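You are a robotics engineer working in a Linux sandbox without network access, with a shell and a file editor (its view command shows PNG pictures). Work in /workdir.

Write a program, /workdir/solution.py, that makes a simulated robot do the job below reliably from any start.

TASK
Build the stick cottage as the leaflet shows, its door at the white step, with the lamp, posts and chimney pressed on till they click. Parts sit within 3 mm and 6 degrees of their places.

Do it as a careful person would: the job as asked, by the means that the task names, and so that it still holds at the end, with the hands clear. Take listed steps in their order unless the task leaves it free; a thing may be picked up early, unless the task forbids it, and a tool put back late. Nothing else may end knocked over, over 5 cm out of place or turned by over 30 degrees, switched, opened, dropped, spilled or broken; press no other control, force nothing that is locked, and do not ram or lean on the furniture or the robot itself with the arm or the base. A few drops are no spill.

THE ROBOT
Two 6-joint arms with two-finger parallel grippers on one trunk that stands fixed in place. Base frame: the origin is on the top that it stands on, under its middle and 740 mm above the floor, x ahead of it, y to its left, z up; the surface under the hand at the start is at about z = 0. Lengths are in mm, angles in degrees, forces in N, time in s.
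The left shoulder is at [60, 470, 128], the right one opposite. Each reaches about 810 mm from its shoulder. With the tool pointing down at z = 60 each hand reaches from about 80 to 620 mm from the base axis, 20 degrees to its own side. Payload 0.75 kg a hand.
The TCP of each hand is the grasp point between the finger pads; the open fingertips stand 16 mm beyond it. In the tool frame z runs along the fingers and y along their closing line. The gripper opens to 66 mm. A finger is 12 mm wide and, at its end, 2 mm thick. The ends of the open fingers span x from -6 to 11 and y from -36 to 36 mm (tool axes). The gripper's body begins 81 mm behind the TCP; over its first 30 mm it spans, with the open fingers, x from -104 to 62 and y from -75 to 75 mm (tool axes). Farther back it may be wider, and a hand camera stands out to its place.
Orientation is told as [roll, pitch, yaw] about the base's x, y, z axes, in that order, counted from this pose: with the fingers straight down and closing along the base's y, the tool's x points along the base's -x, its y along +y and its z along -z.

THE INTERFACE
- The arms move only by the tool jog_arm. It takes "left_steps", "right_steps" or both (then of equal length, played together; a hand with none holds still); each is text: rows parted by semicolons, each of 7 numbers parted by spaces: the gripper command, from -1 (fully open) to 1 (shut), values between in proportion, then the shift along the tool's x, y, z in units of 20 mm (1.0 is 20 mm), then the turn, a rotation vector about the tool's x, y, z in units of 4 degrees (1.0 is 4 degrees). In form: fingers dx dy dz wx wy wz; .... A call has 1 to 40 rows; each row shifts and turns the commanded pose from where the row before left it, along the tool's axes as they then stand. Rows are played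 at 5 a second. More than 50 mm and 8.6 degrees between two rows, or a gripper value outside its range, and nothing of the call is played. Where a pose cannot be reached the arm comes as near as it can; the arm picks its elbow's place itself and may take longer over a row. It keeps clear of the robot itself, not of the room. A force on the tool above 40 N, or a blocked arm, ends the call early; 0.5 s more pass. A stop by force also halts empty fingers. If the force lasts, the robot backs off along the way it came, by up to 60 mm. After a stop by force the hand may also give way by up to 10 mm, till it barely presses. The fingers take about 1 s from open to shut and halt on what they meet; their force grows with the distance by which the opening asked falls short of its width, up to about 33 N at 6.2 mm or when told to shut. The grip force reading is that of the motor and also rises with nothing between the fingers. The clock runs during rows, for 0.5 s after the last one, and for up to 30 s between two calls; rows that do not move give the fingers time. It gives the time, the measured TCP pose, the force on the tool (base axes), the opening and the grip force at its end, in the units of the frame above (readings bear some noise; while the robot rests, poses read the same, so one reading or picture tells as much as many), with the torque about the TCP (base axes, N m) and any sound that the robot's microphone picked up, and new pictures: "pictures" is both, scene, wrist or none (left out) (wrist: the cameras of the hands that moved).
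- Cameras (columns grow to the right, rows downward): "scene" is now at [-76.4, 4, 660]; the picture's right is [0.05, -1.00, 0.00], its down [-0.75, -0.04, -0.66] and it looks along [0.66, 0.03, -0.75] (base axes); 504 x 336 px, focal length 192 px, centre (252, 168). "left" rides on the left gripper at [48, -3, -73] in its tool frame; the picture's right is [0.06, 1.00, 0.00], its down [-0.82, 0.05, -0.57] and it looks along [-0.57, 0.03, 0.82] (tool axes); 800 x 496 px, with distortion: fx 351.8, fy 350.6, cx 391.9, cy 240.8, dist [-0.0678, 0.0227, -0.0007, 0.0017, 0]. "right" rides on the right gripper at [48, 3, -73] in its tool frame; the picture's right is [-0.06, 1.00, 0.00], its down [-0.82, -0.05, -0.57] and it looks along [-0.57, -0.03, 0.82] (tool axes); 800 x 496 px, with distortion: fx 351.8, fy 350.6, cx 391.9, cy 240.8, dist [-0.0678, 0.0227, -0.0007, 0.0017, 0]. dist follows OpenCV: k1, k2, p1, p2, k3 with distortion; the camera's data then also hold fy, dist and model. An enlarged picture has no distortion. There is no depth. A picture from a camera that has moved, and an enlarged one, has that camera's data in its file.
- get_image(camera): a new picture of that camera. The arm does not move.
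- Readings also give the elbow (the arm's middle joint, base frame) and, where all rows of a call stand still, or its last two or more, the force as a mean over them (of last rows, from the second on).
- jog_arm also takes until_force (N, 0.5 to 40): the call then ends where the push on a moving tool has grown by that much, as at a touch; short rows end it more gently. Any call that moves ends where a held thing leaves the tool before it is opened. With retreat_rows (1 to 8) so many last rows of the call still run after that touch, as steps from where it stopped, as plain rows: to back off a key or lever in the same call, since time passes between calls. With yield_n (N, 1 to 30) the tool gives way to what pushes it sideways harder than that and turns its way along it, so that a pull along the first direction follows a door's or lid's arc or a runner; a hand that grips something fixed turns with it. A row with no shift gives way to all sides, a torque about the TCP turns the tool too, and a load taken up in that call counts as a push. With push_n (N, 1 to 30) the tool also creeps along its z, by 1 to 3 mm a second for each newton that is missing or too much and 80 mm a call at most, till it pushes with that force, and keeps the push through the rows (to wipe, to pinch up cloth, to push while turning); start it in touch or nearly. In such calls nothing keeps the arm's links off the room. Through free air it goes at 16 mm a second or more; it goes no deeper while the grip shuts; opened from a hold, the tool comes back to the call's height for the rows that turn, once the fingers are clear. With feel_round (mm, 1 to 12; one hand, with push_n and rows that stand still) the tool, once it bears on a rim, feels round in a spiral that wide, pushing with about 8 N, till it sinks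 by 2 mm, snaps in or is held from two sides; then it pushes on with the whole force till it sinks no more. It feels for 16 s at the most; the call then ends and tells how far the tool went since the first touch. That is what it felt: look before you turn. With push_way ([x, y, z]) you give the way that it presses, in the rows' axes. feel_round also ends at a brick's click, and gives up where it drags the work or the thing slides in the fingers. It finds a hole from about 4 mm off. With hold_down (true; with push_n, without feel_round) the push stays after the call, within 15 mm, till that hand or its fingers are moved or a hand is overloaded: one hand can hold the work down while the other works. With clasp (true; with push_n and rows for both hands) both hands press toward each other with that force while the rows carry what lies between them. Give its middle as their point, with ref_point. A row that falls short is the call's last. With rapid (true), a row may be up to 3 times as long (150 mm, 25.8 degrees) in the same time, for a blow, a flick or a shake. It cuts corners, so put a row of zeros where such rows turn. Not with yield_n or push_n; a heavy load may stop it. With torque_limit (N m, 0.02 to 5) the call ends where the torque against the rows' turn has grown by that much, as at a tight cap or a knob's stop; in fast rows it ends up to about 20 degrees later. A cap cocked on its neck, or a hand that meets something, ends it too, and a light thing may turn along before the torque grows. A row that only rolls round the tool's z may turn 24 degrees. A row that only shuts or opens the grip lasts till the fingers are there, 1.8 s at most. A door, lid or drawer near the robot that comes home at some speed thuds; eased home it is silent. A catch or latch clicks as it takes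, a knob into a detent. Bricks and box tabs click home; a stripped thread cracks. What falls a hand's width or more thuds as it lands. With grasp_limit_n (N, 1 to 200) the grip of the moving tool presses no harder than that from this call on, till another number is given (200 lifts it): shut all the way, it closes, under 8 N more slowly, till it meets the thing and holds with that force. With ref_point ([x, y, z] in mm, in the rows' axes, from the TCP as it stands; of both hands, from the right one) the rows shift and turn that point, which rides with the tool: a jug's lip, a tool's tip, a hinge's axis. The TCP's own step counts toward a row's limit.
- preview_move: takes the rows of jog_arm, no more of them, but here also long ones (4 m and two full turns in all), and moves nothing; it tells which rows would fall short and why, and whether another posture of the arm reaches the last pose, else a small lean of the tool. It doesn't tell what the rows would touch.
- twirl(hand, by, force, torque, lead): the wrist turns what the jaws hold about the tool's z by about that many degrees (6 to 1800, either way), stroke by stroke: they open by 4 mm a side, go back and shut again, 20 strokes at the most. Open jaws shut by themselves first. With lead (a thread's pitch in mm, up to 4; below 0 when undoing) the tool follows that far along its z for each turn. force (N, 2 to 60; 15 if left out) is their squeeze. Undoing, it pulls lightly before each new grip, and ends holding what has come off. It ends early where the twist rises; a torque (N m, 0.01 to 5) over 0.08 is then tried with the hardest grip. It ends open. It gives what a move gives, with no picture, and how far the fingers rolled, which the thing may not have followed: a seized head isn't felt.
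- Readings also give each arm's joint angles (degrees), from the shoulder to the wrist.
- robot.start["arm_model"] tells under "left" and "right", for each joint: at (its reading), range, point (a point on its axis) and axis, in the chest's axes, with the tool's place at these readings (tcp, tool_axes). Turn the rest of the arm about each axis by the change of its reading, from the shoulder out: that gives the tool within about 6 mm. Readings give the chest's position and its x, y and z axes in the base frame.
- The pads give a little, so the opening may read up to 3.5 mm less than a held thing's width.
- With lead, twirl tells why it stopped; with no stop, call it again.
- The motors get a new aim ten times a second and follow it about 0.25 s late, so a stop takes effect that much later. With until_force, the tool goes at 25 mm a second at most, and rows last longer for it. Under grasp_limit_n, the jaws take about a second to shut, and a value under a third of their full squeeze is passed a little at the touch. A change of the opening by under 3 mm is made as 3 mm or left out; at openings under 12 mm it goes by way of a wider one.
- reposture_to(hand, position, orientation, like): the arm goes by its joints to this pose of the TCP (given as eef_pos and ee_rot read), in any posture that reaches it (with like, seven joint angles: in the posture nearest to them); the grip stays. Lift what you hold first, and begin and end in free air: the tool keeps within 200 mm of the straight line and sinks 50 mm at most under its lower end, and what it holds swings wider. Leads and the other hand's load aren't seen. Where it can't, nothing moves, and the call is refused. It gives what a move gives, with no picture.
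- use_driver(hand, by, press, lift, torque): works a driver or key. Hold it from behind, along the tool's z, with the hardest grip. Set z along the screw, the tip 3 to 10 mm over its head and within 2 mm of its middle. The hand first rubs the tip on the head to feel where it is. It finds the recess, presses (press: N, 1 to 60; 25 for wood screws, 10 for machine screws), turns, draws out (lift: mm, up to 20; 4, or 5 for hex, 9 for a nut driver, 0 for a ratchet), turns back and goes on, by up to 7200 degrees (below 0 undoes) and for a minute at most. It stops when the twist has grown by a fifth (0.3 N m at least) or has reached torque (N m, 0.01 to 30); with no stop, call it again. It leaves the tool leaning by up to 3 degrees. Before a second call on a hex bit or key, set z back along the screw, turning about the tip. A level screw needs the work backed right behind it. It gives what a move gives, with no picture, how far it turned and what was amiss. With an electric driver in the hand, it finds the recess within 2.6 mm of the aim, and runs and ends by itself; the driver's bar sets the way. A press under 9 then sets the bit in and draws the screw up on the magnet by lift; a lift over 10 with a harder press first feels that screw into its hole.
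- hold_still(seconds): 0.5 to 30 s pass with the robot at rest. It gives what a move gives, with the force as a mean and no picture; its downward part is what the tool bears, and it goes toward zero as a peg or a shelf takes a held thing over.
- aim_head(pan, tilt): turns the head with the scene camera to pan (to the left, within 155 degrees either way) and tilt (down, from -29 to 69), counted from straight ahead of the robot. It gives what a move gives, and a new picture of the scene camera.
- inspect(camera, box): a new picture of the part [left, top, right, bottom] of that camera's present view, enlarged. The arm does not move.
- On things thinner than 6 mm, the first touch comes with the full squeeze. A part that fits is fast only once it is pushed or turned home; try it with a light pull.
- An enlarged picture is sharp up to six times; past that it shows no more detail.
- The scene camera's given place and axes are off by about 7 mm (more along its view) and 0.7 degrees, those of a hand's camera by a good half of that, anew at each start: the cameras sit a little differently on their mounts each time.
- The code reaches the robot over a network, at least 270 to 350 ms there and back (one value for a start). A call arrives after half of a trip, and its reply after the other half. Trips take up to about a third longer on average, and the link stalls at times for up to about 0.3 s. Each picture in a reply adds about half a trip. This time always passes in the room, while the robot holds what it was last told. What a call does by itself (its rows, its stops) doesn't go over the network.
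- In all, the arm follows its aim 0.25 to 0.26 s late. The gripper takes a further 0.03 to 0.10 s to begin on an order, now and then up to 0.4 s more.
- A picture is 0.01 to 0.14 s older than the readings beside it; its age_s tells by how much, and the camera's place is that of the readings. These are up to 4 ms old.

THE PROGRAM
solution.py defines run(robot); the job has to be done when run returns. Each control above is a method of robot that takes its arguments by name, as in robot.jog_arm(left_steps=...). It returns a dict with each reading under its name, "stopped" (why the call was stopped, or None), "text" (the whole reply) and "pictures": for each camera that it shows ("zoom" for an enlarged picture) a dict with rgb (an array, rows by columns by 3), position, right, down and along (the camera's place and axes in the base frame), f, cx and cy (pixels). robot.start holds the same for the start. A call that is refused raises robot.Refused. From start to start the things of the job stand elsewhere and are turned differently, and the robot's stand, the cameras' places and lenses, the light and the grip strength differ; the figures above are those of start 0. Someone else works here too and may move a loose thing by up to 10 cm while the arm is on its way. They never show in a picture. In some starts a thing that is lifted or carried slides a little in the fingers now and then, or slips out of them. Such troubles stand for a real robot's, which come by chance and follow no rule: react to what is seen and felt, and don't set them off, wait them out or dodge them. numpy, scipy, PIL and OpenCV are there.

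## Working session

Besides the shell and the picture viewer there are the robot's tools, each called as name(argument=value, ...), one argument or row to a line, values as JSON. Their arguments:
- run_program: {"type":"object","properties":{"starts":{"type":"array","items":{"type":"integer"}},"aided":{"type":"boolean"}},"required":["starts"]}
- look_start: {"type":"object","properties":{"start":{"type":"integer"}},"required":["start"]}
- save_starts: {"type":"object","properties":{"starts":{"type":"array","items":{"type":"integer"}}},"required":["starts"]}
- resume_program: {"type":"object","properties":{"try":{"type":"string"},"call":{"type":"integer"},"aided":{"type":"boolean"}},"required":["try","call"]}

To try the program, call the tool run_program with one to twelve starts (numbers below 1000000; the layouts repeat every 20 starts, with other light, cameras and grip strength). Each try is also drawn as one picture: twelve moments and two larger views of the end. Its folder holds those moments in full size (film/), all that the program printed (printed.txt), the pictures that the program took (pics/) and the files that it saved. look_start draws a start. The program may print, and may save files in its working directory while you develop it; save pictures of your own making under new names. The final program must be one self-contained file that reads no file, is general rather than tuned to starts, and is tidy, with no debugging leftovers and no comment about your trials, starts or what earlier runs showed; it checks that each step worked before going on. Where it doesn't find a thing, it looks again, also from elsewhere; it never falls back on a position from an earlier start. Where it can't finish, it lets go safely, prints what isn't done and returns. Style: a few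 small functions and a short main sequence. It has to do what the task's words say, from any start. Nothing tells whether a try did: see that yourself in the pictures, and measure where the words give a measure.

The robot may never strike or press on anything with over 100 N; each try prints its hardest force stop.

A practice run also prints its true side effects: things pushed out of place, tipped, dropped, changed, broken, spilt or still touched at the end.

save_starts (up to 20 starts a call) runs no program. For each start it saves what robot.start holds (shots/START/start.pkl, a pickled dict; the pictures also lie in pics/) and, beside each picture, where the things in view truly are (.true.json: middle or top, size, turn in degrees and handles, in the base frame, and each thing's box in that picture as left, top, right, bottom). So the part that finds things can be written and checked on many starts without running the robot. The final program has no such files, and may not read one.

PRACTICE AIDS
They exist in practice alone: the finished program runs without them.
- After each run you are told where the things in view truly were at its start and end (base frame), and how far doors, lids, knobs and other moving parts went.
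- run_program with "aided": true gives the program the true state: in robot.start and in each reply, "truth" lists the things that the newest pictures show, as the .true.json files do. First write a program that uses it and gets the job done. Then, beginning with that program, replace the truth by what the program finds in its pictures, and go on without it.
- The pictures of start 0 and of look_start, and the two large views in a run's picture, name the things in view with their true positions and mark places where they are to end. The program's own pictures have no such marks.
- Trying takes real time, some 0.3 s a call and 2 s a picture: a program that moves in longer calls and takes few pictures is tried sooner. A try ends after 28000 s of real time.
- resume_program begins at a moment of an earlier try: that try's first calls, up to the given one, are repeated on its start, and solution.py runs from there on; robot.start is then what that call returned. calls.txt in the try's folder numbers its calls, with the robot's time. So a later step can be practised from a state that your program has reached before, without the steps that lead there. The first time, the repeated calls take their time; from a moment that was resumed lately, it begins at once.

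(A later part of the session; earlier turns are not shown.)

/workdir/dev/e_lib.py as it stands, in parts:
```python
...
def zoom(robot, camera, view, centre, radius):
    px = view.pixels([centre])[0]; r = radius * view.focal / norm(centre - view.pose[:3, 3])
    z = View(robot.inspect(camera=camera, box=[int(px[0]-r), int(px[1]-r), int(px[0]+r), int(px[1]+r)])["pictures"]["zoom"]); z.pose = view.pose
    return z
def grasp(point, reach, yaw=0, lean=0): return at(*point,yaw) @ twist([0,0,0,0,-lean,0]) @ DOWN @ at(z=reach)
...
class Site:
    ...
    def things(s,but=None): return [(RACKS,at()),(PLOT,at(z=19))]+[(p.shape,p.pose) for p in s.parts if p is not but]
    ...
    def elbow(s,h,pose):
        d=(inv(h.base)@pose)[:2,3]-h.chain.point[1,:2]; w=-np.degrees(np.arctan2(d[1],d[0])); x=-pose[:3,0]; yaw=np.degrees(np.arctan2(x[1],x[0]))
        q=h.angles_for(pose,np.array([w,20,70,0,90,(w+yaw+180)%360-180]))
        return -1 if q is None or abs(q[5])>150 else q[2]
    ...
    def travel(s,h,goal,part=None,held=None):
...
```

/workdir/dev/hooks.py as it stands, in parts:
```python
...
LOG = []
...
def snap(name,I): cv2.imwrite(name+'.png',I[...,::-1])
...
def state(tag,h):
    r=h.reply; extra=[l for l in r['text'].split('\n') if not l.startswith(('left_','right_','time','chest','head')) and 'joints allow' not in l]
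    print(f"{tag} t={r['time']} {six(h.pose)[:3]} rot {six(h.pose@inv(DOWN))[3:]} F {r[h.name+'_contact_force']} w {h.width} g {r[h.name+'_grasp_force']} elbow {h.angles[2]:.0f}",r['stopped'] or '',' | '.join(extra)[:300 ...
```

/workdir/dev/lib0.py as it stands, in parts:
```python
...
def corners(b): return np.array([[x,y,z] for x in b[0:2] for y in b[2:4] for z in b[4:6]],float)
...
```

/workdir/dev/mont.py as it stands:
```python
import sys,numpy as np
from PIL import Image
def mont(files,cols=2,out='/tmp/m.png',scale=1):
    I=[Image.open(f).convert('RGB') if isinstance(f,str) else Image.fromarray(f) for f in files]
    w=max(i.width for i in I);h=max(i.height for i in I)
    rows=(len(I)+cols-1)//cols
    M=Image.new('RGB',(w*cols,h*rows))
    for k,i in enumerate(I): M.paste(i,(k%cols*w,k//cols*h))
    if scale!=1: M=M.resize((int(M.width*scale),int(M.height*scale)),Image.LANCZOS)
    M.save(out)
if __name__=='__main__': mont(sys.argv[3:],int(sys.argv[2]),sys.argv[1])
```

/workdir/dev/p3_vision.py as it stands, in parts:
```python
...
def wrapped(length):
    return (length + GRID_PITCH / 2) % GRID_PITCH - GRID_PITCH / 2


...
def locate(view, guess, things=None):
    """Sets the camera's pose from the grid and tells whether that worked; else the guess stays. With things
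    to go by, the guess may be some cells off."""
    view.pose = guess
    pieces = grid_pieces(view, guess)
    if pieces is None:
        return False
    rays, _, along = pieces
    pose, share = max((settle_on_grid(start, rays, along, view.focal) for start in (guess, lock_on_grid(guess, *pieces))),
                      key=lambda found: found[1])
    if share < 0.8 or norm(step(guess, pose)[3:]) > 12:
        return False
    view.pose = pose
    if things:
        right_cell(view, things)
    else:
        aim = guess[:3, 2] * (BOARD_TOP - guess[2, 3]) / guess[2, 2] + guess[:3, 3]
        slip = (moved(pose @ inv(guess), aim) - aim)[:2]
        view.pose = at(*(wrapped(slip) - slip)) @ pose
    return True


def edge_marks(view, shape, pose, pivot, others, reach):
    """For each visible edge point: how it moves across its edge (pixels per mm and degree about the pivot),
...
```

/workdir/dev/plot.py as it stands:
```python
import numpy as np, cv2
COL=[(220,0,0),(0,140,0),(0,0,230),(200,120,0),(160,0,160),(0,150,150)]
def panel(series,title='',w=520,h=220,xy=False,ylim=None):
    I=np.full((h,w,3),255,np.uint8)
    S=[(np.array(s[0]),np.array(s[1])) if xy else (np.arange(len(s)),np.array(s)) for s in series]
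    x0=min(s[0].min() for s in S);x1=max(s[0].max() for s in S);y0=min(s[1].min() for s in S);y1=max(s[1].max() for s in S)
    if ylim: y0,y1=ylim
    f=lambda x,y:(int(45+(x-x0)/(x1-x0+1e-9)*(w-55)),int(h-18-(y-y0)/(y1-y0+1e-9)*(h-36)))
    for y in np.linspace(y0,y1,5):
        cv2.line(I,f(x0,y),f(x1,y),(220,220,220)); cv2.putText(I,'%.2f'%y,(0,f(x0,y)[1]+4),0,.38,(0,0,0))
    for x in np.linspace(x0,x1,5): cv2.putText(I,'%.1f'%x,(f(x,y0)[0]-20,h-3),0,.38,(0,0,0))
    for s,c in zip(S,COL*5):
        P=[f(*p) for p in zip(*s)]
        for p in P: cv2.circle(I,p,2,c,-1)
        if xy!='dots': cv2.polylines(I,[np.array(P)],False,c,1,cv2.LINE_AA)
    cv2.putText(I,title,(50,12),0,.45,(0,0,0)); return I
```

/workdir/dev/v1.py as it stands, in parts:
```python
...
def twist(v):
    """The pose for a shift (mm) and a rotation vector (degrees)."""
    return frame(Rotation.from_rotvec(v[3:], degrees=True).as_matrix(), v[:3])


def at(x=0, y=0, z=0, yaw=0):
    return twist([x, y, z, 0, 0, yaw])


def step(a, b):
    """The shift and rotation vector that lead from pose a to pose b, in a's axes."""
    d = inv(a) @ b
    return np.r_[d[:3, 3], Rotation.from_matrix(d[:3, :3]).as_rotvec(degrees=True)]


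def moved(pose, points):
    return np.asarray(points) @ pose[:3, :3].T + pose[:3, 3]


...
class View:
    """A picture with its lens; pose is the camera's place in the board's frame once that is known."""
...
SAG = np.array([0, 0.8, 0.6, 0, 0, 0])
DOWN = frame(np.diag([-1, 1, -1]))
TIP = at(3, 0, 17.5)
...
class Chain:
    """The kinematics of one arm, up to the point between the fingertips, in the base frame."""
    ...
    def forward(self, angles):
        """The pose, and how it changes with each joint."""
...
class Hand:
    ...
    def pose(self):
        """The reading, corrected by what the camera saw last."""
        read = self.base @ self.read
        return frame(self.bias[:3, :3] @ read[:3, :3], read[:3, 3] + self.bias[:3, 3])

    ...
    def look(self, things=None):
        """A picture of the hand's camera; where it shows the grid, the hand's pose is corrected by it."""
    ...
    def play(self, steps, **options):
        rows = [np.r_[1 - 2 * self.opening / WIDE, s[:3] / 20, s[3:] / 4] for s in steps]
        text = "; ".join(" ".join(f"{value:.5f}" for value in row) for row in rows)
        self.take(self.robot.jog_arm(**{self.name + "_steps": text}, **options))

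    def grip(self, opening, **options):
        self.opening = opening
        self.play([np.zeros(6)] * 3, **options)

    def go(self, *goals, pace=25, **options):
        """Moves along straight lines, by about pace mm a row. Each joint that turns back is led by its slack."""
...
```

```bash
cd /workdir; cat > dev/e4.py <<'E'
K=np.array([43,265,227,45,37.1,10.4])
def raw(h,aims,**o):
    P=[h.chain.forward(a)[0]@inv(TIP) for a in aims]; h.play([step(a,b) for a,b in zip(P,P[1:])],**o)
def pick(S,h,part,yaw):
    G=grasp(part.point,part.reach,yaw,0); h.grip(min(66,part.width+20)); top=part.shape.corners[:,2].max()-G[2,3]
    S.travel(h,at(z=top+18)@part.pose@G); h.look(); h.go(at(z=top+2)@part.pose@G); h.go(part.pose@G,pace=10); h.look(); h.grip(0); state('closed',h); h.look(); held=inv(h.pose)@part.pose; print(step(inv(G),held))
    h.go(at(z=20)@h.pose,pace=10); return held
def show(S,h,o,part,held,places,name,r):
    for i,P in enumerate(places):
        S.travel(h,P@inv(held),part,held); v=h.look(); state('show',h)
        w=View(S.robot.get_image(camera=o.name)['pictures'][o.name]); w.pose=o.pose@o.eye; P=h.pose@held
        z=zoom(S.robot,o.name,w,moved(P,[0,0,r/2]),r); snap(f'{name}{i}',z.rgb.astype(np.uint8))
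        LOG.append(dict(name=name,P=P,z=z,v=v,h=h.pose,w=h.width))
def run(robot):
    np.set_printoptions(precision=2)
    S=Site(robot); h=L=S.hands['left']; R=S.hands['right']; h.grip(0); rng=np.random.default_rng(0); data=[]
    for lean,yaw in ((0,0),(25,0),(25,-90)):
        G=grasp((-110,0,19),0,yaw,lean)
        S.travel(h,at(z=30)@G); h.look(); h.go(at(z=4)@G,pace=5); h.go(at(z=-2)@G,pace=2)
        a0=h.angles-SAG; J=h.chain.forward(h.angles)[1]*180/np.pi; per=np.degrees(-J[2]/1000/K); a=a0
        for k in range(16):
            b=a0+per*rng.uniform(12,22)+(k>0)*rng.uniform(-1,1,6)*[1.5,0,0,2,1.5,3]
            raw(h,[a+(b-a)*t for t in (0,.33,.66,1,1,1,1)]); a=b
            if h.reply['stopped']: print('stop'); break
            J=h.chain.forward(h.angles)[1]*180/np.pi; F=np.array(h.reply['left_contact_force']); M=np.array(h.reply['left_torque'])+np.cross(-h.read[:3,:3]@TIP[:3,3]/1000,F)
            data.append((lean,yaw,a-h.angles,-(J[:3].T@F/1000+J[3:].T@M)))
        else: raw(h,[a+(a0-a)*t for t in (0,.33,.66,1,1)])
        h.go(at(z=30)@G)
    pickle.dump(data,open('k.pkl','wb'))
    S.travel(L,at(0,200,200)@DOWN)
    S.travel(R,grasp((0,-110,150),0,90,55)); R.look(); state('observer',R)
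    for k,name,r in ((1,'post',20),(6,'wall',50)):
        part=S.parts[k]; held=pick(S,L,part,0)
        show(S,L,R,part,held,[at(0,40,185,0),at(0,40,185,-35)],name,r)
        S.travel(L,at(z=20)@part.pose@inv(held),part,held); L.go(at(z=1)@part.pose@inv(held),pace=4); state('back',L); L.grip(36); L.go(at(z=60)@L.pose)
    S.travel(R,at(0,-200,200)@DOWN); S.travel(L,grasp((0,110,160),0,-90,55)); L.look(); state('observer',L)
    for k,name,r,yaw in ((9,'roof',70,90),(10,'chimney',20,0),(0,'lamp',28,0)):
        part=S.parts[k]; held=pick(S,R,part,yaw)
        show(S,R,L,part,held,[at(0,-70,230,0),at(0,-70,230,-60),at(0,-70,165,0),at(0,-70,165,-90)][:4 if k==9 else 3],name,r)
        S.travel(R,at(z=20)@part.pose@inv(held),part,held); R.go(at(z=0)@part.pose@inv(held),pace=4); R.grip(min(66,part.width+20)); R.go(at(z=60)@R.pose)
    for l in LOG:
        for k in 'zv': l[k]={**l[k].__dict__,'slopes':None,'blue':None,'rgb':l[k].rgb.astype(np.uint8)}
    pickle.dump(LOG,open('log.pkl','wb'))
E
./mk hooks.py e_lib.py e4.py
```

```text
(no output)
```

run_program(
  starts=[5],
  aided=true,
)

```text
start 5: the program crashed; ended at 178 s after 88 calls; force stops 0; side effects: ct post1 is still touched; picture: runs/013_start5/film.png
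truly, at the start (base frame, mm): cottage plot middle [264.0, -20.0, 29.0], turned -90.0 degrees; plain wall middle [326.0, 285.0, 54.0], turned 0.0 degrees; window wall middle [209.0, 225.0, 54.0], turned 0.0 degrees; window wall middle [326.0, -335.0, 54.0], turned 0.0 degrees; door wall middle [209.0, -335.0, 54.0], turned 0.0 degrees; cottage roof middle [309.0, -215.0, 50.0], turned -90.0 degrees; battery puck lamp middle [174.0, -170.0, 32.0], turned -90.0 degrees; grooved post middle [219.0, 105.0, 59.0], turned -90.0 degrees; grooved post middle [309.0, 105.0, 59.0], turned -90.0 degrees; grooved post middle [219.0, 160.0, 59.0], turned -90.0 degrees; grooved post middle [309.0, 160.0, 59.0], turned -90.0 degrees; chimney stack middle [174.0, -255.0, 34.0], turned -90.0 degrees; blue craft board middle [264.0, -20.0, 16.0], turned -90.0 degrees; stick cottage leaflet middle [546.0, -7.0, 133.0], turned -91.0 degrees
truly, at the end (base frame, mm): cottage plot middle [264.0, -20.0, 29.0], turned -90.0 degrees; plain wall middle [326.0, 285.0, 54.0], turned 0.0 degrees; window wall middle [209.0, 225.0, 54.0], turned 0.0 degrees; window wall middle [326.0, -335.0, 54.0], turned 0.0 degrees; door wall middle [209.0, -335.0, 54.0], turned 0.0 degrees; cottage roof middle [309.0, -215.0, 50.0], turned -90.0 degrees; battery puck lamp middle [174.0, -170.0, 32.0], turned -90.0 degrees; grooved post middle [219.0, 105.0, 59.0], turned -90.0 degrees; grooved post middle [262.0, 18.0, 223.0], turned -89.0 degrees; grooved post middle [219.0, 160.0, 59.0], turned -90.0 degrees; grooved post middle [309.0, 160.0, 59.0], turned -90.0 degrees; chimney stack middle [174.0, -255.0, 34.0], turned -90.0 degrees; blue craft board middle [264.0, -20.0, 16.0], turned -90.0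 degrees; stick cottage leaflet middle [546.0, -7.0, 133.0], turned -91.0 degrees
  travel at 224.73761613081984
  travel at 49.0
  travel at 49.0
  travel at 200.0
  travel at 220.81694292052984
observer t=158.5 [ 895.47 -180.73  155.19] rot [ 41.69 -41.03  79.23] F [0.5, 0.9, 2.9] w 66.0 g 0.1 elbow 128  
  travel at 204.13324737678832
closed t=170.5 [ 44.69 125.41  76.22] rot [-0.14 -0.03  0.04] F [0.6, -0.7, 4.2] w 15.0 g 32.8 elbow 88  
[ 0.25 -0.14 -1.31  0.17  0.06 -0.05]
  travel at 242.3135414601781
show t=176.6 [ -2.13  38.15 240.56] rot [-0.12  0.08  0.84] F [-2.2, 5.1, -2.0] w 15.0 g 32.6 elbow 33  
Traceback (most recent call last):
  File "solution.py", line 568, in run
    show(S,L,R,part,held,[at(0,40,185,0),at(0,40,185,-35)],name,r)
    ~~~~^^^^^^^^^^^^^^^^^^^^^^^^^^^^^^^^^^^^^^^^^^^^^^^^^^^^^^^^^^
  File "solution.py", line 546, in show
    z=zoom(S.robot,o.name,w,moved(P,[0,0,r/2]),r); snap(f'{name}{i}',z.rgb.astype(np.uint8))
  File "solution.py", line 485, in zoom
    z = View(robot.inspect(camera=camera, box=[int(px[0]-r), int(px[1]-r), int(px[0]+r), int(px[1]+r)])["pictures"]["zoom"]); z.pose = view.pose
             ~~~~~~~~~~~~~^^^^^^^^^^^^^^^^^^^^^^^^^^^^^^^^^^^^^^^^^^^^^^^^^^^^^^^^^^^^^^^^^^^^^^^^^^^^^
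Refused: 939 is not a number from 0 to 800
```

```bash
cd /workdir; python3 - <<'E'
s=open('dev/p3_vision.py').read()
old=s[s.index("        aim = guess[:3, 2]"):s.index("    return True\n\n\ndef edge_marks")]
s=s.replace(old,"""        slip = (pose - guess)[:2, 3]
        view.pose = at(*(wrapped(slip) - slip)) @ pose
""")
s=s.replace("if share < 0.8 or norm(step(guess, pose)[3:]) > 12:","if share < 0.8 or norm(step(guess, pose)[3:]) > (12 if things else 4) or abs(pose - guess)[2, 3] > (30 if things else 12):")
open('dev/p3_vision.py','w').write(s)
s=open('dev/e4.py').read()
s=s.replace("for lean,yaw in ((0,0),(25,0),(25,-90)):","for lean,yaw in ():")
open('dev/e4.py','w').write(s)
E
./mk hooks.py e_lib.py e4.py
cat > /tmp/k.py <<'E'
import pickle,numpy as np
from plot import panel; from mont import mont
D=pickle.load(open('runs/013_start5/k.pkl','rb')); O=[]
for j in range(6):
    S=[]
    for key in ((0,0),(25,0),(25,-90)):
        x=np.array([d[2][j] for d in D if d[:2]==key]); y=np.array([d[3][j] for d in D if d[:2]==key]); S.append((x,y)); p=np.polyfit(np.radians(x),y,1); print(j,key,p.round(2),np.std(y-np.polyval(p,np.radians(x))).round(2))
    O.append(panel(S,f'j{j}',w=400,h=300,xy='dots'))
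mont(O,3,'/tmp/a.png')
E
./py /tmp/k.py
```

```text
0 (0, 0) [66.56 -0.39] 0.28
0 (25, 0) [81.16  0.75] 0.4
0 (25, -90) [88.19 -0.3 ] 0.29
1 (0, 0) [253.     5.46] 1.03
1 (25, 0) [239.71   6.6 ] 0.86
1 (25, -90) [233.61   8.22] 1.0
2 (0, 0) [243.54   4.21] 1.25
2 (25, 0) [225.92   4.7 ] 0.91
2 (25, -90) [ 3.542e+02 -8.000e-02] 0.94
3 (0, 0) [49.32 -0.14] 0.23
3 (25, 0) [38.03  1.1 ] 0.14
3 (25, -90) [40.36 -0.06] 0.24
4 (0, 0) [51.21 -0.29] 0.52
4 (25, 0) [76.99 -1.22] 0.41
4 (25, -90) [59.47  0.86] 0.39
5 (0, 0) [13.95  0.11] 0.07
5 (25, 0) [15.58  0.09] 0.07
5 (25, -90) [11.24 -0.08] 0.07
```

View /tmp/a.png

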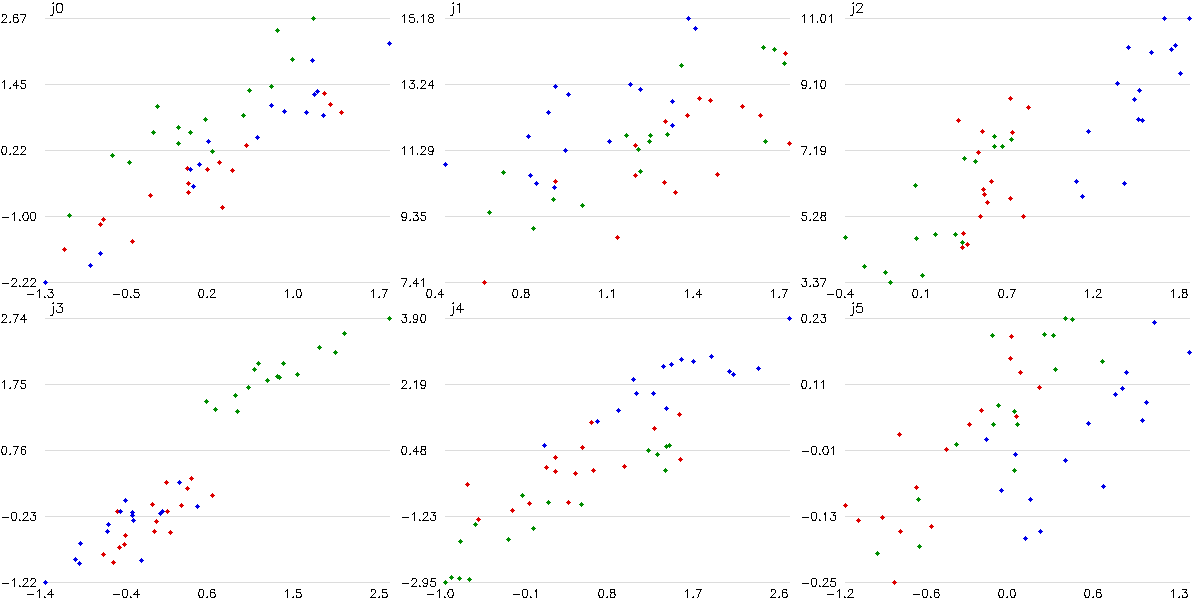

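run_program(
  starts=[5],
  aided=true,
)

```text
start 5: the program crashed; ended at 118 s after 63 calls; force stops 0; side effects: none; picture: runs/014_start5/film.png
truly, at the start (base frame, mm): cottage plot middle [264.0, -20.0, 29.0], turned -90.0 degrees; plain wall middle [326.0, 285.0, 54.0], turned 0.0 degrees; window wall middle [209.0, 225.0, 54.0], turned 0.0 degrees; window wall middle [326.0, -335.0, 54.0], turned 0.0 degrees; door wall middle [209.0, -335.0, 54.0], turned 0.0 degrees; cottage roof middle [309.0, -215.0, 50.0], turned -90.0 degrees; battery puck lamp middle [174.0, -170.0, 32.0], turned -90.0 degrees; grooved post middle [219.0, 105.0, 59.0], turned -90.0 degrees; grooved post middle [309.0, 105.0, 59.0], turned -90.0 degrees; grooved post middle [219.0, 160.0, 59.0], turned -90.0 degrees; grooved post middle [309.0, 160.0, 59.0], turned -90.0 degrees; chimney stack middle [174.0, -255.0, 34.0], turned -90.0 degrees; blue craft board middle [264.0, -20.0, 16.0], turned -90.0 degrees; stick cottage leaflet middle [546.0, -7.0, 133.0], turned -91.0 degrees
truly, at the end (base frame, mm): cottage plot middle [264.0, -20.0, 29.0], turned -90.0 degrees; plain wall middle [326.0, 285.0, 54.0], turned 0.0 degrees; window wall middle [209.0, 228.0, 54.0], turned 0.0 degrees; window wall middle [326.0, -335.0, 54.0], turned 0.0 degrees; door wall middle [209.0, -335.0, 54.0], turned 0.0 degrees; cottage roof middle [311.0, -215.0, 50.0], turned -91.0 degrees; battery puck lamp middle [174.0, -170.0, 32.0], turned -90.0 degrees; grooved post middle [219.0, 105.0, 59.0], turned -90.0 degrees; grooved post middle [309.0, 105.0, 59.0], turned -91.0 degrees; grooved post middle [219.0, 160.0, 59.0], turned -90.0 degrees; grooved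 post middle [309.0, 160.0, 59.0], turned -90.0 degrees; chimney stack middle [174.0, -255.0, 34.0], turned -90.0 degrees; blue craft board middle [264.0, -20.0, 16.0], turned -90.0 degrees; stick cottage leaflet middle [546.0, -7.0, 133.0], turned -91.0 degrees
3
  travel at 221.30828279187213
observer t=18.2 [  15.14 -118.82  154.73] rot [ 41.78 -40.82  79.65] F [0.3, 0.4, 2.9] w 66.0 g 0.1 elbow 128  
  travel at 200.0426847795854
closed t=30.2 [ 44.7  124.71  74.08] rot [-0.17 -0.07  0.08] F [-0.4, 0.7, 3.5] w 15.0 g 32.6 elbow 88  
[ 0.29  0.55  0.85  0.2  -0.03 -0.06]
  travel at 240.15501358181854
show t=36.3 [ -2.61  39.03 239.51] rot [-0.26  0.12  0.42] F [-5.3, 11.5, -7.6] w 15.0 g 33.1 elbow 34  
  travel at 240.15501358181854
show t=41.2 [  3.2   36.38 235.8 ] rot [ -0.08   0.31 -34.79] F [0.0, -2.4, -0.6] w 15.0 g 32.9 elbow 30  
  travel at 235.80369029373983
back t=49.9 [ 44.16 123.33  75.3 ] rot [-0.41 -0.03 -0.09] F [2.0, -0.4, 4.0] w 15.0 g 33.1 elbow 89  
  travel at 132.53244699429754
closed t=64.7 [-52.38 246.27  69.29] rot [-0.23  0.09 -0.08] F [-0.5, -1.9, 2.5] w 2.0 g 33.7 elbow 125  
[-2.31 -0.8  -0.29  0.29 -0.15  0.12]
  travel at 235.28047985920853
show t=71.8 [ -0.47  36.02 232.69] rot [-0.03  0.48  0.37] F [-4.6, 11.3, -6.1] w 2.0 g 32.8 elbow 34  
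  travel at 235.28047985920853
show t=76.7 [  3.12  39.29 238.37] rot [ -0.39  -0.05 -35.16] F [-2.8, 4.6, -5.2] w 2.0 g 33.0 elbow 32  
  travel at 238.3673641215908
back t=85.3 [-52.89 243.3   73.4 ] rot [-0.82  0.24 -0.06] F [-0.2, -1.6, 1.8] w 2.0 g 33.0 elbow 125  
  travel at 200.0
  travel at 160.0
observer t=100.5 [ -4.53 113.99 156.24] rot [-40.26 -43.94 -83.21] F [-4.9, 2.9, -0.4] w 36.0 g 0.0 elbow 127  
  travel at 199.68411848777825
closed t=115.7 [  45.33 -188.99   67.13] rot [-0.02 -0.15 89.23] F [-0.3, 1.3, 2.8] w 0.0 g 25.6 elbow 111  
[-0.43 -1.05  0.99 -0.08  0.2   0.81]
Traceback (most recent call last):
  File "solution.py", line 572, in run
    show(S,R,L,part,held,[at(0,-70,230,0),at(0,-70,230,-60),at(0,-70,165,0),at(0,-70,165,-90)][:4 if k==9 else 3],name,r)
    ~~~~^^^^^^^^^^^^^^^^^^^^^^^^^^^^^^^^^^^^^^^^^^^^^^^^^^^^^^^^^^^^^^^^^^^^^^^^^^^^^^^^^^^^^^^^^^^^^^^^^^^^^^^^^^^^^^^^^
  File "solution.py", line 543, in show
    S.travel(h,P@inv(held),part,held); v=h.look(); state('show',h)
    ~~~~~~~~^^^^^^^^^^^^^^^^^^^^^^^^^
  File "solution.py", line 532, in travel
    print('  travel at',z)
                        ^
UnboundLocalError: cannot access local variable 'z' where it is not associated with a value
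```

```bash
cd /workdir/runs/014_start5; ls pics | grep png | tail -3; ../../py ../../dev/mont.py /tmp/a.png 2 post0.png post1.png wall0.png wall1.png $(ls pics/*right.png | tail -2)
```

```text
075_right.png
078_right.png
081_right.png
```

View /tmp/a.png

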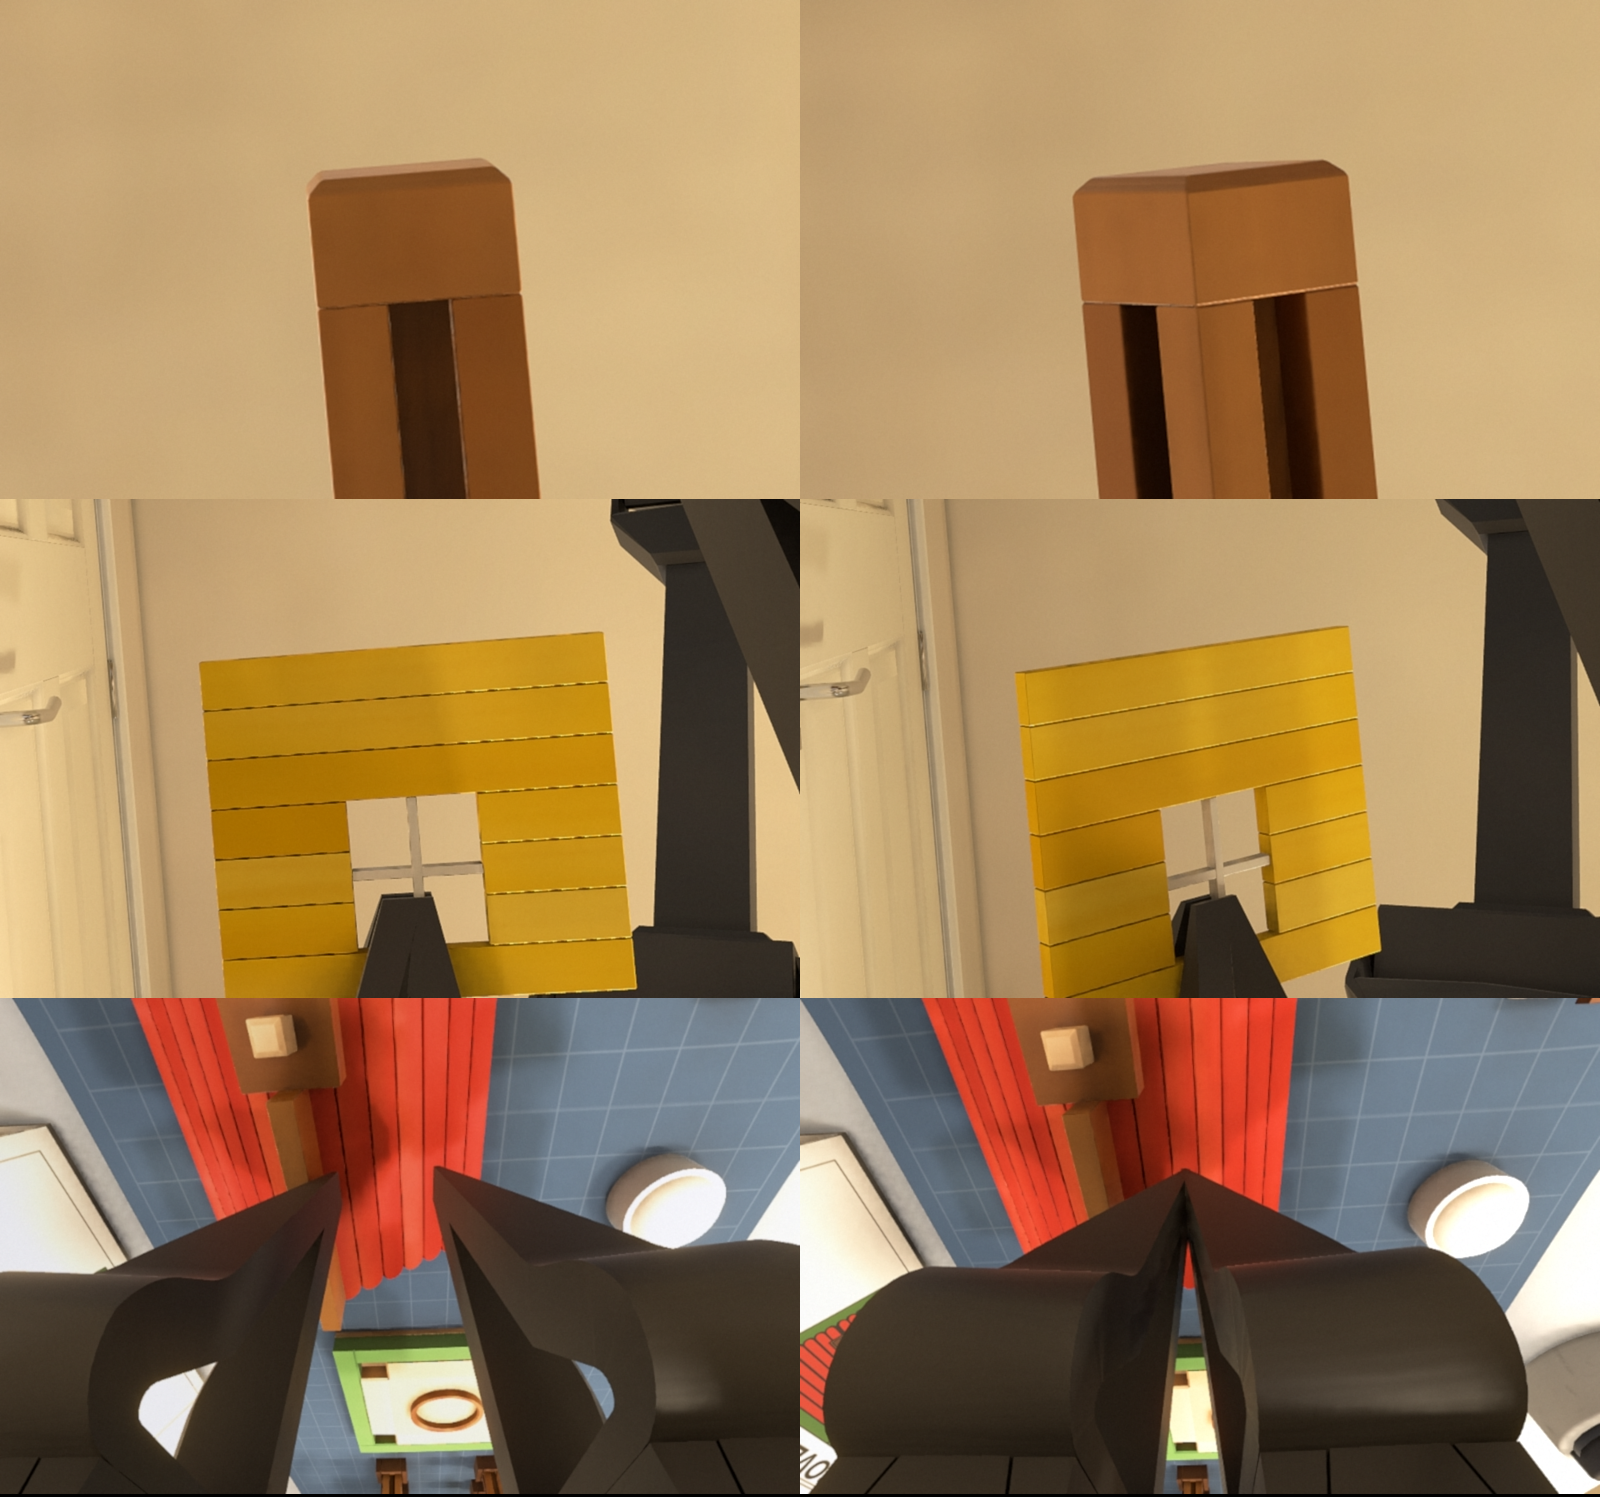

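```bash
cd /workdir; cat > dev/load.py <<'E'
import json,glob,cv2,numpy as np
def pic(f):
    d=json.load(open(f[:-4]+'.json')); return d,cv2.imread(f)[...,::-1]
E
cat runs/014_start5/pics/081_right.json; cat > /tmp/b1.py <<'E'
from v1 import *; import pickle,json,glob
from scipy.optimize import least_squares
np.set_printoptions(precision=1,suppress=True,linewidth=200)
st=pickle.load(open('shots/5/start.pkl','rb'))
def load(f):
    d=json.load(open(f[:-4]+'.json')); return d
print(load('runs/014_start5/pics/081_right.png').keys())
E
./py /tmp/b1.py
```

```text
{"position": [294.9, -255.1, 159.0], "right": [-0.9999, -0.008, -0.0173], "down": [-0.0158, 0.8536, 0.5207], "along": [0.0105, 0.5209, -0.8536], "f": 351.8, "cx": 391.9, "cy": 240.8, "fy": 350.6, "dist": [-0.0678, 0.0227, -0.0007, 0.0017, 0], "model": "radial", "age_s": 0.048}dict_keys(['position', 'right', 'down', 'along', 'f', 'cx', 'cy', 'fy', 'dist', 'model', 'age_s'])
```

```bash
cd /workdir; cat > dev/e5.py <<'E'
def run(robot):
    S=Site(robot); rng=np.random.default_rng(3); D=[]
    for n,s in (('left',1),('right',-1)):
        h=S.hands[n]; k=0
        while k<16:
            lean=rng.choice([0,0,15,30,45]); yaw=rng.choice([0,-90*s,-45*s,90*s*(lean==0)]); G=grasp((rng.uniform(-90,60),s*rng.uniform(-45,300),rng.uniform(125,170)),0,yaw,lean)
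            if S.elbow(h,G)<30: continue
            try: S.travel(h,G)
            except Trouble: continue
            k+=1; v=h.look(S.things()); D.append(dict(h=n,q=h.angles,read=h.read,cam=v.pose,camread=v.read,found=v.found,eye=h.eye,base=h.base,lean=lean,yaw=yaw))
        S.travel(h,at(0,280*s,200)@DOWN)
    pickle.dump((D,{k:v for k,v in robot.start.items() if k!='pictures'}),open('log.pkl','wb'))
E
sed -i "s/        print('  travel at',z)\n//; /print('  travel at',z)/d" dev/e_lib.py; ./mk hooks.py e_lib.py e5.py
```

```text
(no output)
```

run_program(
  starts=[5,3,19],
  aided=true,
)

```text
start 5: the program ran to its end; ended at 156 s after 71 calls; force stops 0; side effects: none; picture: runs/015_start5/film.png
truly, at the start (base frame, mm): cottage plot middle [264.0, -20.0, 29.0], turned -90.0 degrees; plain wall middle [326.0, 285.0, 54.0], turned 0.0 degrees; window wall middle [209.0, 225.0, 54.0], turned 0.0 degrees; window wall middle [326.0, -335.0, 54.0], turned 0.0 degrees; door wall middle [209.0, -335.0, 54.0], turned 0.0 degrees; cottage roof middle [309.0, -215.0, 50.0], turned -90.0 degrees; battery puck lamp middle [174.0, -170.0, 32.0], turned -90.0 degrees; grooved post middle [219.0, 105.0, 59.0], turned -90.0 degrees; grooved post middle [309.0, 105.0, 59.0], turned -90.0 degrees; grooved post middle [219.0, 160.0, 59.0], turned -90.0 degrees; grooved post middle [309.0, 160.0, 59.0], turned -90.0 degrees; chimney stack middle [174.0, -255.0, 34.0], turned -90.0 degrees; blue craft board middle [264.0, -20.0, 16.0], turned -90.0 degrees; stick cottage leaflet middle [546.0, -7.0, 133.0], turned -91.0 degrees
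truly, at the end (base frame, mm): cottage plot middle [264.0, -20.0, 29.0], turned -90.0 degrees; plain wall middle [326.0, 285.0, 54.0], turned 0.0 degrees; window wall middle [209.0, 225.0, 54.0], turned 0.0 degrees; window wall middle [326.0, -335.0, 54.0], turned 0.0 degrees; door wall middle [209.0, -335.0, 54.0], turned 0.0 degrees; cottage roof middle [309.0, -215.0, 50.0], turned -90.0 degrees; battery puck lamp middle [174.0, -170.0, 32.0], turned -90.0 degrees; grooved post middle [219.0, 105.0, 59.0], turned -90.0 degrees; grooved post middle [309.0, 105.0, 59.0], turned -90.0 degrees; grooved post middle [219.0, 160.0, 59.0], turned -90.0 degrees; grooved post middle [309.0, 160.0, 59.0], turned -90.0 degrees; chimney stack middle [174.0, -255.0, 34.0], turned -90.0 degrees; blue craft board middle [264.0, -20.0, 16.0], turned -90.0 degrees; stick cottage leaflet middle [546.0, -7.0, 133.0], turned -91.0 degrees

start 3: the program ran to its end; ended at 171 s after 71 calls; force stops 0; side effects: none; picture: runs/015_start3/film.png
truly, at the start (base frame, mm): cottage plot middle [364.0, -70.0, 29.0], turned -90.0 degrees; plain wall middle [426.0, 235.0, 54.0], turned 0.0 degrees; window wall middle [309.0, 175.0, 54.0], turned 0.0 degrees; window wall middle [426.0, -385.0, 54.0], turned 0.0 degrees; door wall middle [309.0, -385.0, 54.0], turned 0.0 degrees; cottage roof middle [409.0, -265.0, 50.0], turned -90.0 degrees; battery puck lamp middle [274.0, -220.0, 32.0], turned -90.0 degrees; grooved post middle [319.0, 55.0, 59.0], turned -90.0 degrees; grooved post middle [409.0, 55.0, 59.0], turned -90.0 degrees; grooved post middle [319.0, 110.0, 59.0], turned -90.0 degrees; grooved post middle [409.0, 110.0, 59.0], turned -90.0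 degrees; chimney stack middle [274.0, -305.0, 34.0], turned -90.0 degrees; blue craft board middle [364.0, -70.0, 16.0], turned -90.0 degrees; stick cottage leaflet middle [643.0, -95.0, 133.0], turned -88.0 degrees
truly, at the end (base frame, mm): cottage plot middle [364.0, -70.0, 29.0], turned -90.0 degrees; plain wall middle [426.0, 235.0, 54.0], turned 0.0 degrees; window wall middle [309.0, 175.0, 54.0], turned 0.0 degrees; window wall middle [426.0, -385.0, 54.0], turned 0.0 degrees; door wall middle [309.0, -385.0, 54.0], turned 0.0 degrees; cottage roof middle [409.0, -265.0, 50.0], turned -90.0 degrees; battery puck lamp middle [274.0, -220.0, 32.0], turned -90.0 degrees; grooved post middle [319.0, 55.0, 59.0], turned -90.0 degrees; grooved post middle [409.0, 55.0, 59.0], turned -90.0 degrees; grooved post middle [319.0, 110.0, 59.0], turned -90.0 degrees; grooved post middle [409.0, 110.0, 59.0], turned -90.0 degrees; chimney stack middle [274.0, -305.0, 34.0], turned -90.0 degrees; blue craft board middle [364.0, -70.0, 16.0], turned -90.0 degrees; stick cottage leaflet middle [643.0, -95.0, 133.0], turned -88.0 degrees

start 19: the program ran to its end; ended at 160 s after 71 calls; force stops 0; side effects: none; picture: runs/015_start19/film.png
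truly, at the start (base frame, mm): cottage plot middle [216.0, 39.0, 29.0], turned -89.0 degrees; plain wall middle [275.0, 345.0, 54.0], turned 1.0 degrees; window wall middle [158.0, 283.0, 54.0], turned 1.0 degrees; window wall middle [281.0, -275.0, 54.0], turned 1.0 degrees; door wall middle [164.0, -277.0, 54.0], turned 1.0 degrees; cottage roof middle [263.0, -156.0, 50.0], turned -89.0 degrees; battery puck lamp middle [127.0, -112.0, 32.0], turned -89.0 degrees; grooved post middle [169.0, 163.0, 59.0], turned -89.0 degrees; grooved post middle [259.0, 164.0, 59.0], turned -89.0 degrees; grooved post middle [169.0, 218.0, 59.0], turned -89.0 degrees; grooved post middle [259.0, 219.0, 59.0], turned -89.0 degrees; chimney stack middle [128.0, -197.0, 34.0], turned -89.0 degrees; stick cottage leaflet middle [495.0, 14.0, 133.0], turned -88.0 degrees; blue craft board middle [216.0, 39.0, 16.0], turned -89.0 degrees
truly, at the end (base frame, mm): cottage plot middle [216.0, 39.0, 29.0], turned -89.0 degrees; plain wall middle [275.0, 345.0, 54.0], turned 1.0 degrees; window wall middle [158.0, 283.0, 54.0], turned 1.0 degrees; window wall middle [281.0, -275.0, 54.0], turned 1.0 degrees; door wall middle [164.0, -277.0, 54.0], turned 1.0 degrees; cottage roof middle [263.0, -156.0, 50.0], turned -89.0 degrees; battery puck lamp middle [127.0, -112.0, 32.0], turned -89.0 degrees; grooved post middle [169.0, 163.0, 59.0], turned -89.0 degrees; grooved post middle [259.0, 164.0, 59.0], turned -89.0 degrees; grooved post middle [169.0, 218.0, 59.0], turned -89.0 degrees; grooved post middle [259.0, 219.0, 59.0], turned -89.0 degrees; chimney stack middle [128.0, -197.0, 34.0], turned -89.0 degrees; blue craft board middle [216.0, 39.0, 16.0], turned -89.0 degrees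; stick cottage leaflet middle [495.0, 14.0, 133.0], turned -88.0 degrees
```

```bash
cd /workdir; cat > /tmp/b2.py <<'E'
from v1 import *; import pickle,json,glob
from scipy.optimize import least_squares
np.set_printoptions(precision=1,suppress=True,linewidth=200)
for s,B0 in ((5,at(264,-20)),(3,at(364,-70)),(19,at(216,39,0,1))):
    D,st=pickle.load(open(f'runs/015_start{s}/log.pkl','rb'))
    for h in ('left','right'):
        C=Chain(st['arm_model'][h],st['chest position']); d=[x for x in D if x['h']==h and x['found']]
        def res(p,show=False):
            out=[]
            for x in d:
                T=inv(B0@at(p[6],p[7],p[8],p[9]))@C.forward(x['q']+p[:6])[0]@twist(p[10:16]); S=x['cam']@inv(x['eye'])
                out.append(np.r_[S[:3,3]-T[:3,3],Rotation.from_matrix(S[:3,:3]@T[:3,:3].T).as_rotvec(degrees=True)])
            return np.array(out)
        r=least_squares(lambda p:np.r_[(res(p)*[1,1,1,4,4,4]).ravel(),p[6:]/[1,1,1,.4,.5,.5,.5,.3,.3,.3]],np.zeros(16),loss='cauchy')
        print(s,h,len(d),'dq',r.x[:6],'B',r.x[6:10],'E',r.x[10:],'res med',np.median(abs(res(r.x)),0),'max',abs(res(r.x)).max(0))
        if s==5 and h=='right':
            for x,a,b in zip(d,res(np.zeros(16)),res(r.x)): print('  ',x['lean'],x['yaw'],x['q'].round(),a,b)
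E
./py /tmp/b2.py
```

```text
5 left 16 dq [ 0.5  0.   0.4 -1.2 -0.8 -2.8] B [ 0.1 -0.  -0.5 -0.1] E [ 0.2  0.1 -1.5  0.  -0.1 -0. ] res med [0.1 0.1 0.2 0.  0.  0. ] max [0.3 0.2 0.5 0.2 0.1 0.1]
5 right 16 dq [ 0.1 -0.2  0.1  3.1 -2.4  2.5] B [ 0.2  6.2 -0.   0.9] E [ 0.2  0.2 -1.  -0.1 -0.  -0. ] res med [0.1 0.2 0.2 0.  0.  0. ] max [0.8 0.4 0.4 0.1 0.2 0.1]
   30 0 [ 74.  29.  67. -29.  79.  75.] [-9.9  4.8 -2.   4.3  2.4 -2.3] [-0.1  0.1 -0.2  0.  -0.  -0.1]
   0 0 [71. 20. 72. -4. 92. 69.] [-9.8  7.3  2.2  3.6  2.  -3.4] [ 0.2  0.1  0.3  0.   0.  -0.1]
   15 0 [ 72.  -2. 103. -17.  76.  72.] [-12.    6.1  -0.1   4.    2.2  -3.2] [-0.2 -0.   0.1 -0.   0.  -0. ]
   15 0 [ 68.  20.  76. -17.  81.  67.] [-9.9  5.9  0.3  4.2  1.9 -2.8] [-0.2 -0.2  0.  -0.  -0.   0. ]
   45 45 [ 81. -36. 146. -40.  40.  55.] [-14.1   1.4   0.1   3.8   4.3  -2.2] [-0.3 -0.4 -0.3 -0.  -0.   0.1]
   0 45 [ 52.  -0. 103.  -6.  78.   7.] [-8.1  7.6  1.   4.1  0.8 -3.8] [ 0.1 -0.1 -0.3  0.   0.1  0. ]
   0 45 [ 66.   4. 101.  -3.  78.  17.] [-10.1   7.8   1.7   3.6   1.6  -4. ] [ 0.1  0.2 -0.   0.   0.   0. ]
   30 0 [ 78.  15.  86. -32.  75.  80.] [-11.4   4.1  -2.7   4.2   2.7  -2.4] [ 0.   0.1  0.1  0.   0.  -0. ]
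   0 45 [51.  9. 88. -5. 84.  4.] [-7.3  7.1  1.4  4.1  0.8 -3.6] [-0.  -0.3 -0.3  0.1  0.1 -0. ]
   0 -90 [ 45.  -2. 102.  -3.  81. 132.] [-5.2  7.8  1.7  4.   0.4 -3.8] [ 0.8 -0.2 -0.3  0.   0.2  0. ]
   45 0 [ 89.  -1. 118. -48.  71. 103.] [-13.7   0.1  -6.9   3.7   3.7  -2.3] [-0.1  0.2  0.3  0.1  0.1  0.1]
   0 45 [70.  5. 96. -5. 81. 23.] [-11.    7.2   1.5   3.7   1.9  -3.7] [0.  0.  0.2 0.  0.  0. ]
   0 45 [73. 22. 73. -3. 89. 25.] [-10.2   6.6   2.3   3.4   2.2  -3.4] [ 0.2 -0.3  0.2  0.  -0.   0. ]
   45 0 [ 89.  20.  90. -49.  76. 100.] [-11.7   1.1  -6.7   3.6   3.5  -2. ] [-0.1  0.3  0.2  0.  -0.  -0.1]
   45 0 [ 84. -13. 126. -52.  72. 100.] [-13.8   0.7  -8.    3.8   3.2  -2. ] [-0.2  0.1 -0.3 -0.1 -0.2 -0.1]
   45 0 [ 92.  -4. 117. -50.  78. 104.] [-13.5   0.1  -7.8   3.5   3.5  -2.1] [-0.1  0.2  0.4  0.  -0.  -0. ]
3 left 16 dq [-0.9 -0.4  0.3  2.6 -0.1  1.8] B [ 0.2 -0.9  0.   0.2] E [ 0.4 -0.  -1.3  0.1 -0.2  0. ] res med [0.1 0.2 0.2 0.  0.  0. ] max [0.4 0.6 0.6 0.1 0.2 0.1]
3 right 16 dq [-0.1  0.1 -0.1  1.  -0.1 -0.1] B [ 0.6  1.9 -0.2  0.2] E [ 0.3  0.1 -1.1  0.2 -0.2 -0. ] res med [0.1 0.1 0.1 0.  0.  0. ] max [0.6 0.6 0.4 0.2 0.1 0.1]
19 left 16 dq [-0.3  0.5  0.   0.4  0.3 -0.1] B [ 0.3 -0.2 -0.6 -0.4] E [ 0.2  0.3 -0.9 -0.4 -0.5 -0. ] res med [0.2 0.2 0.4 0.1 0.1 0.1] max [1.5 0.7 2.  0.3 0.3 0.1]
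19 right 16 dq [ 0.8  0.6 -0.2 -2.9  0.   0.6] B [-0.3 -1.6 -0.6 -0.3] E [ 0.4  0.  -0.5  0.2 -0.1 -0. ] res med [0.1 0.2 0.2 0.1 0.1 0. ] max [0.4 1.4 1.4 0.1 0.2 0.1]
```

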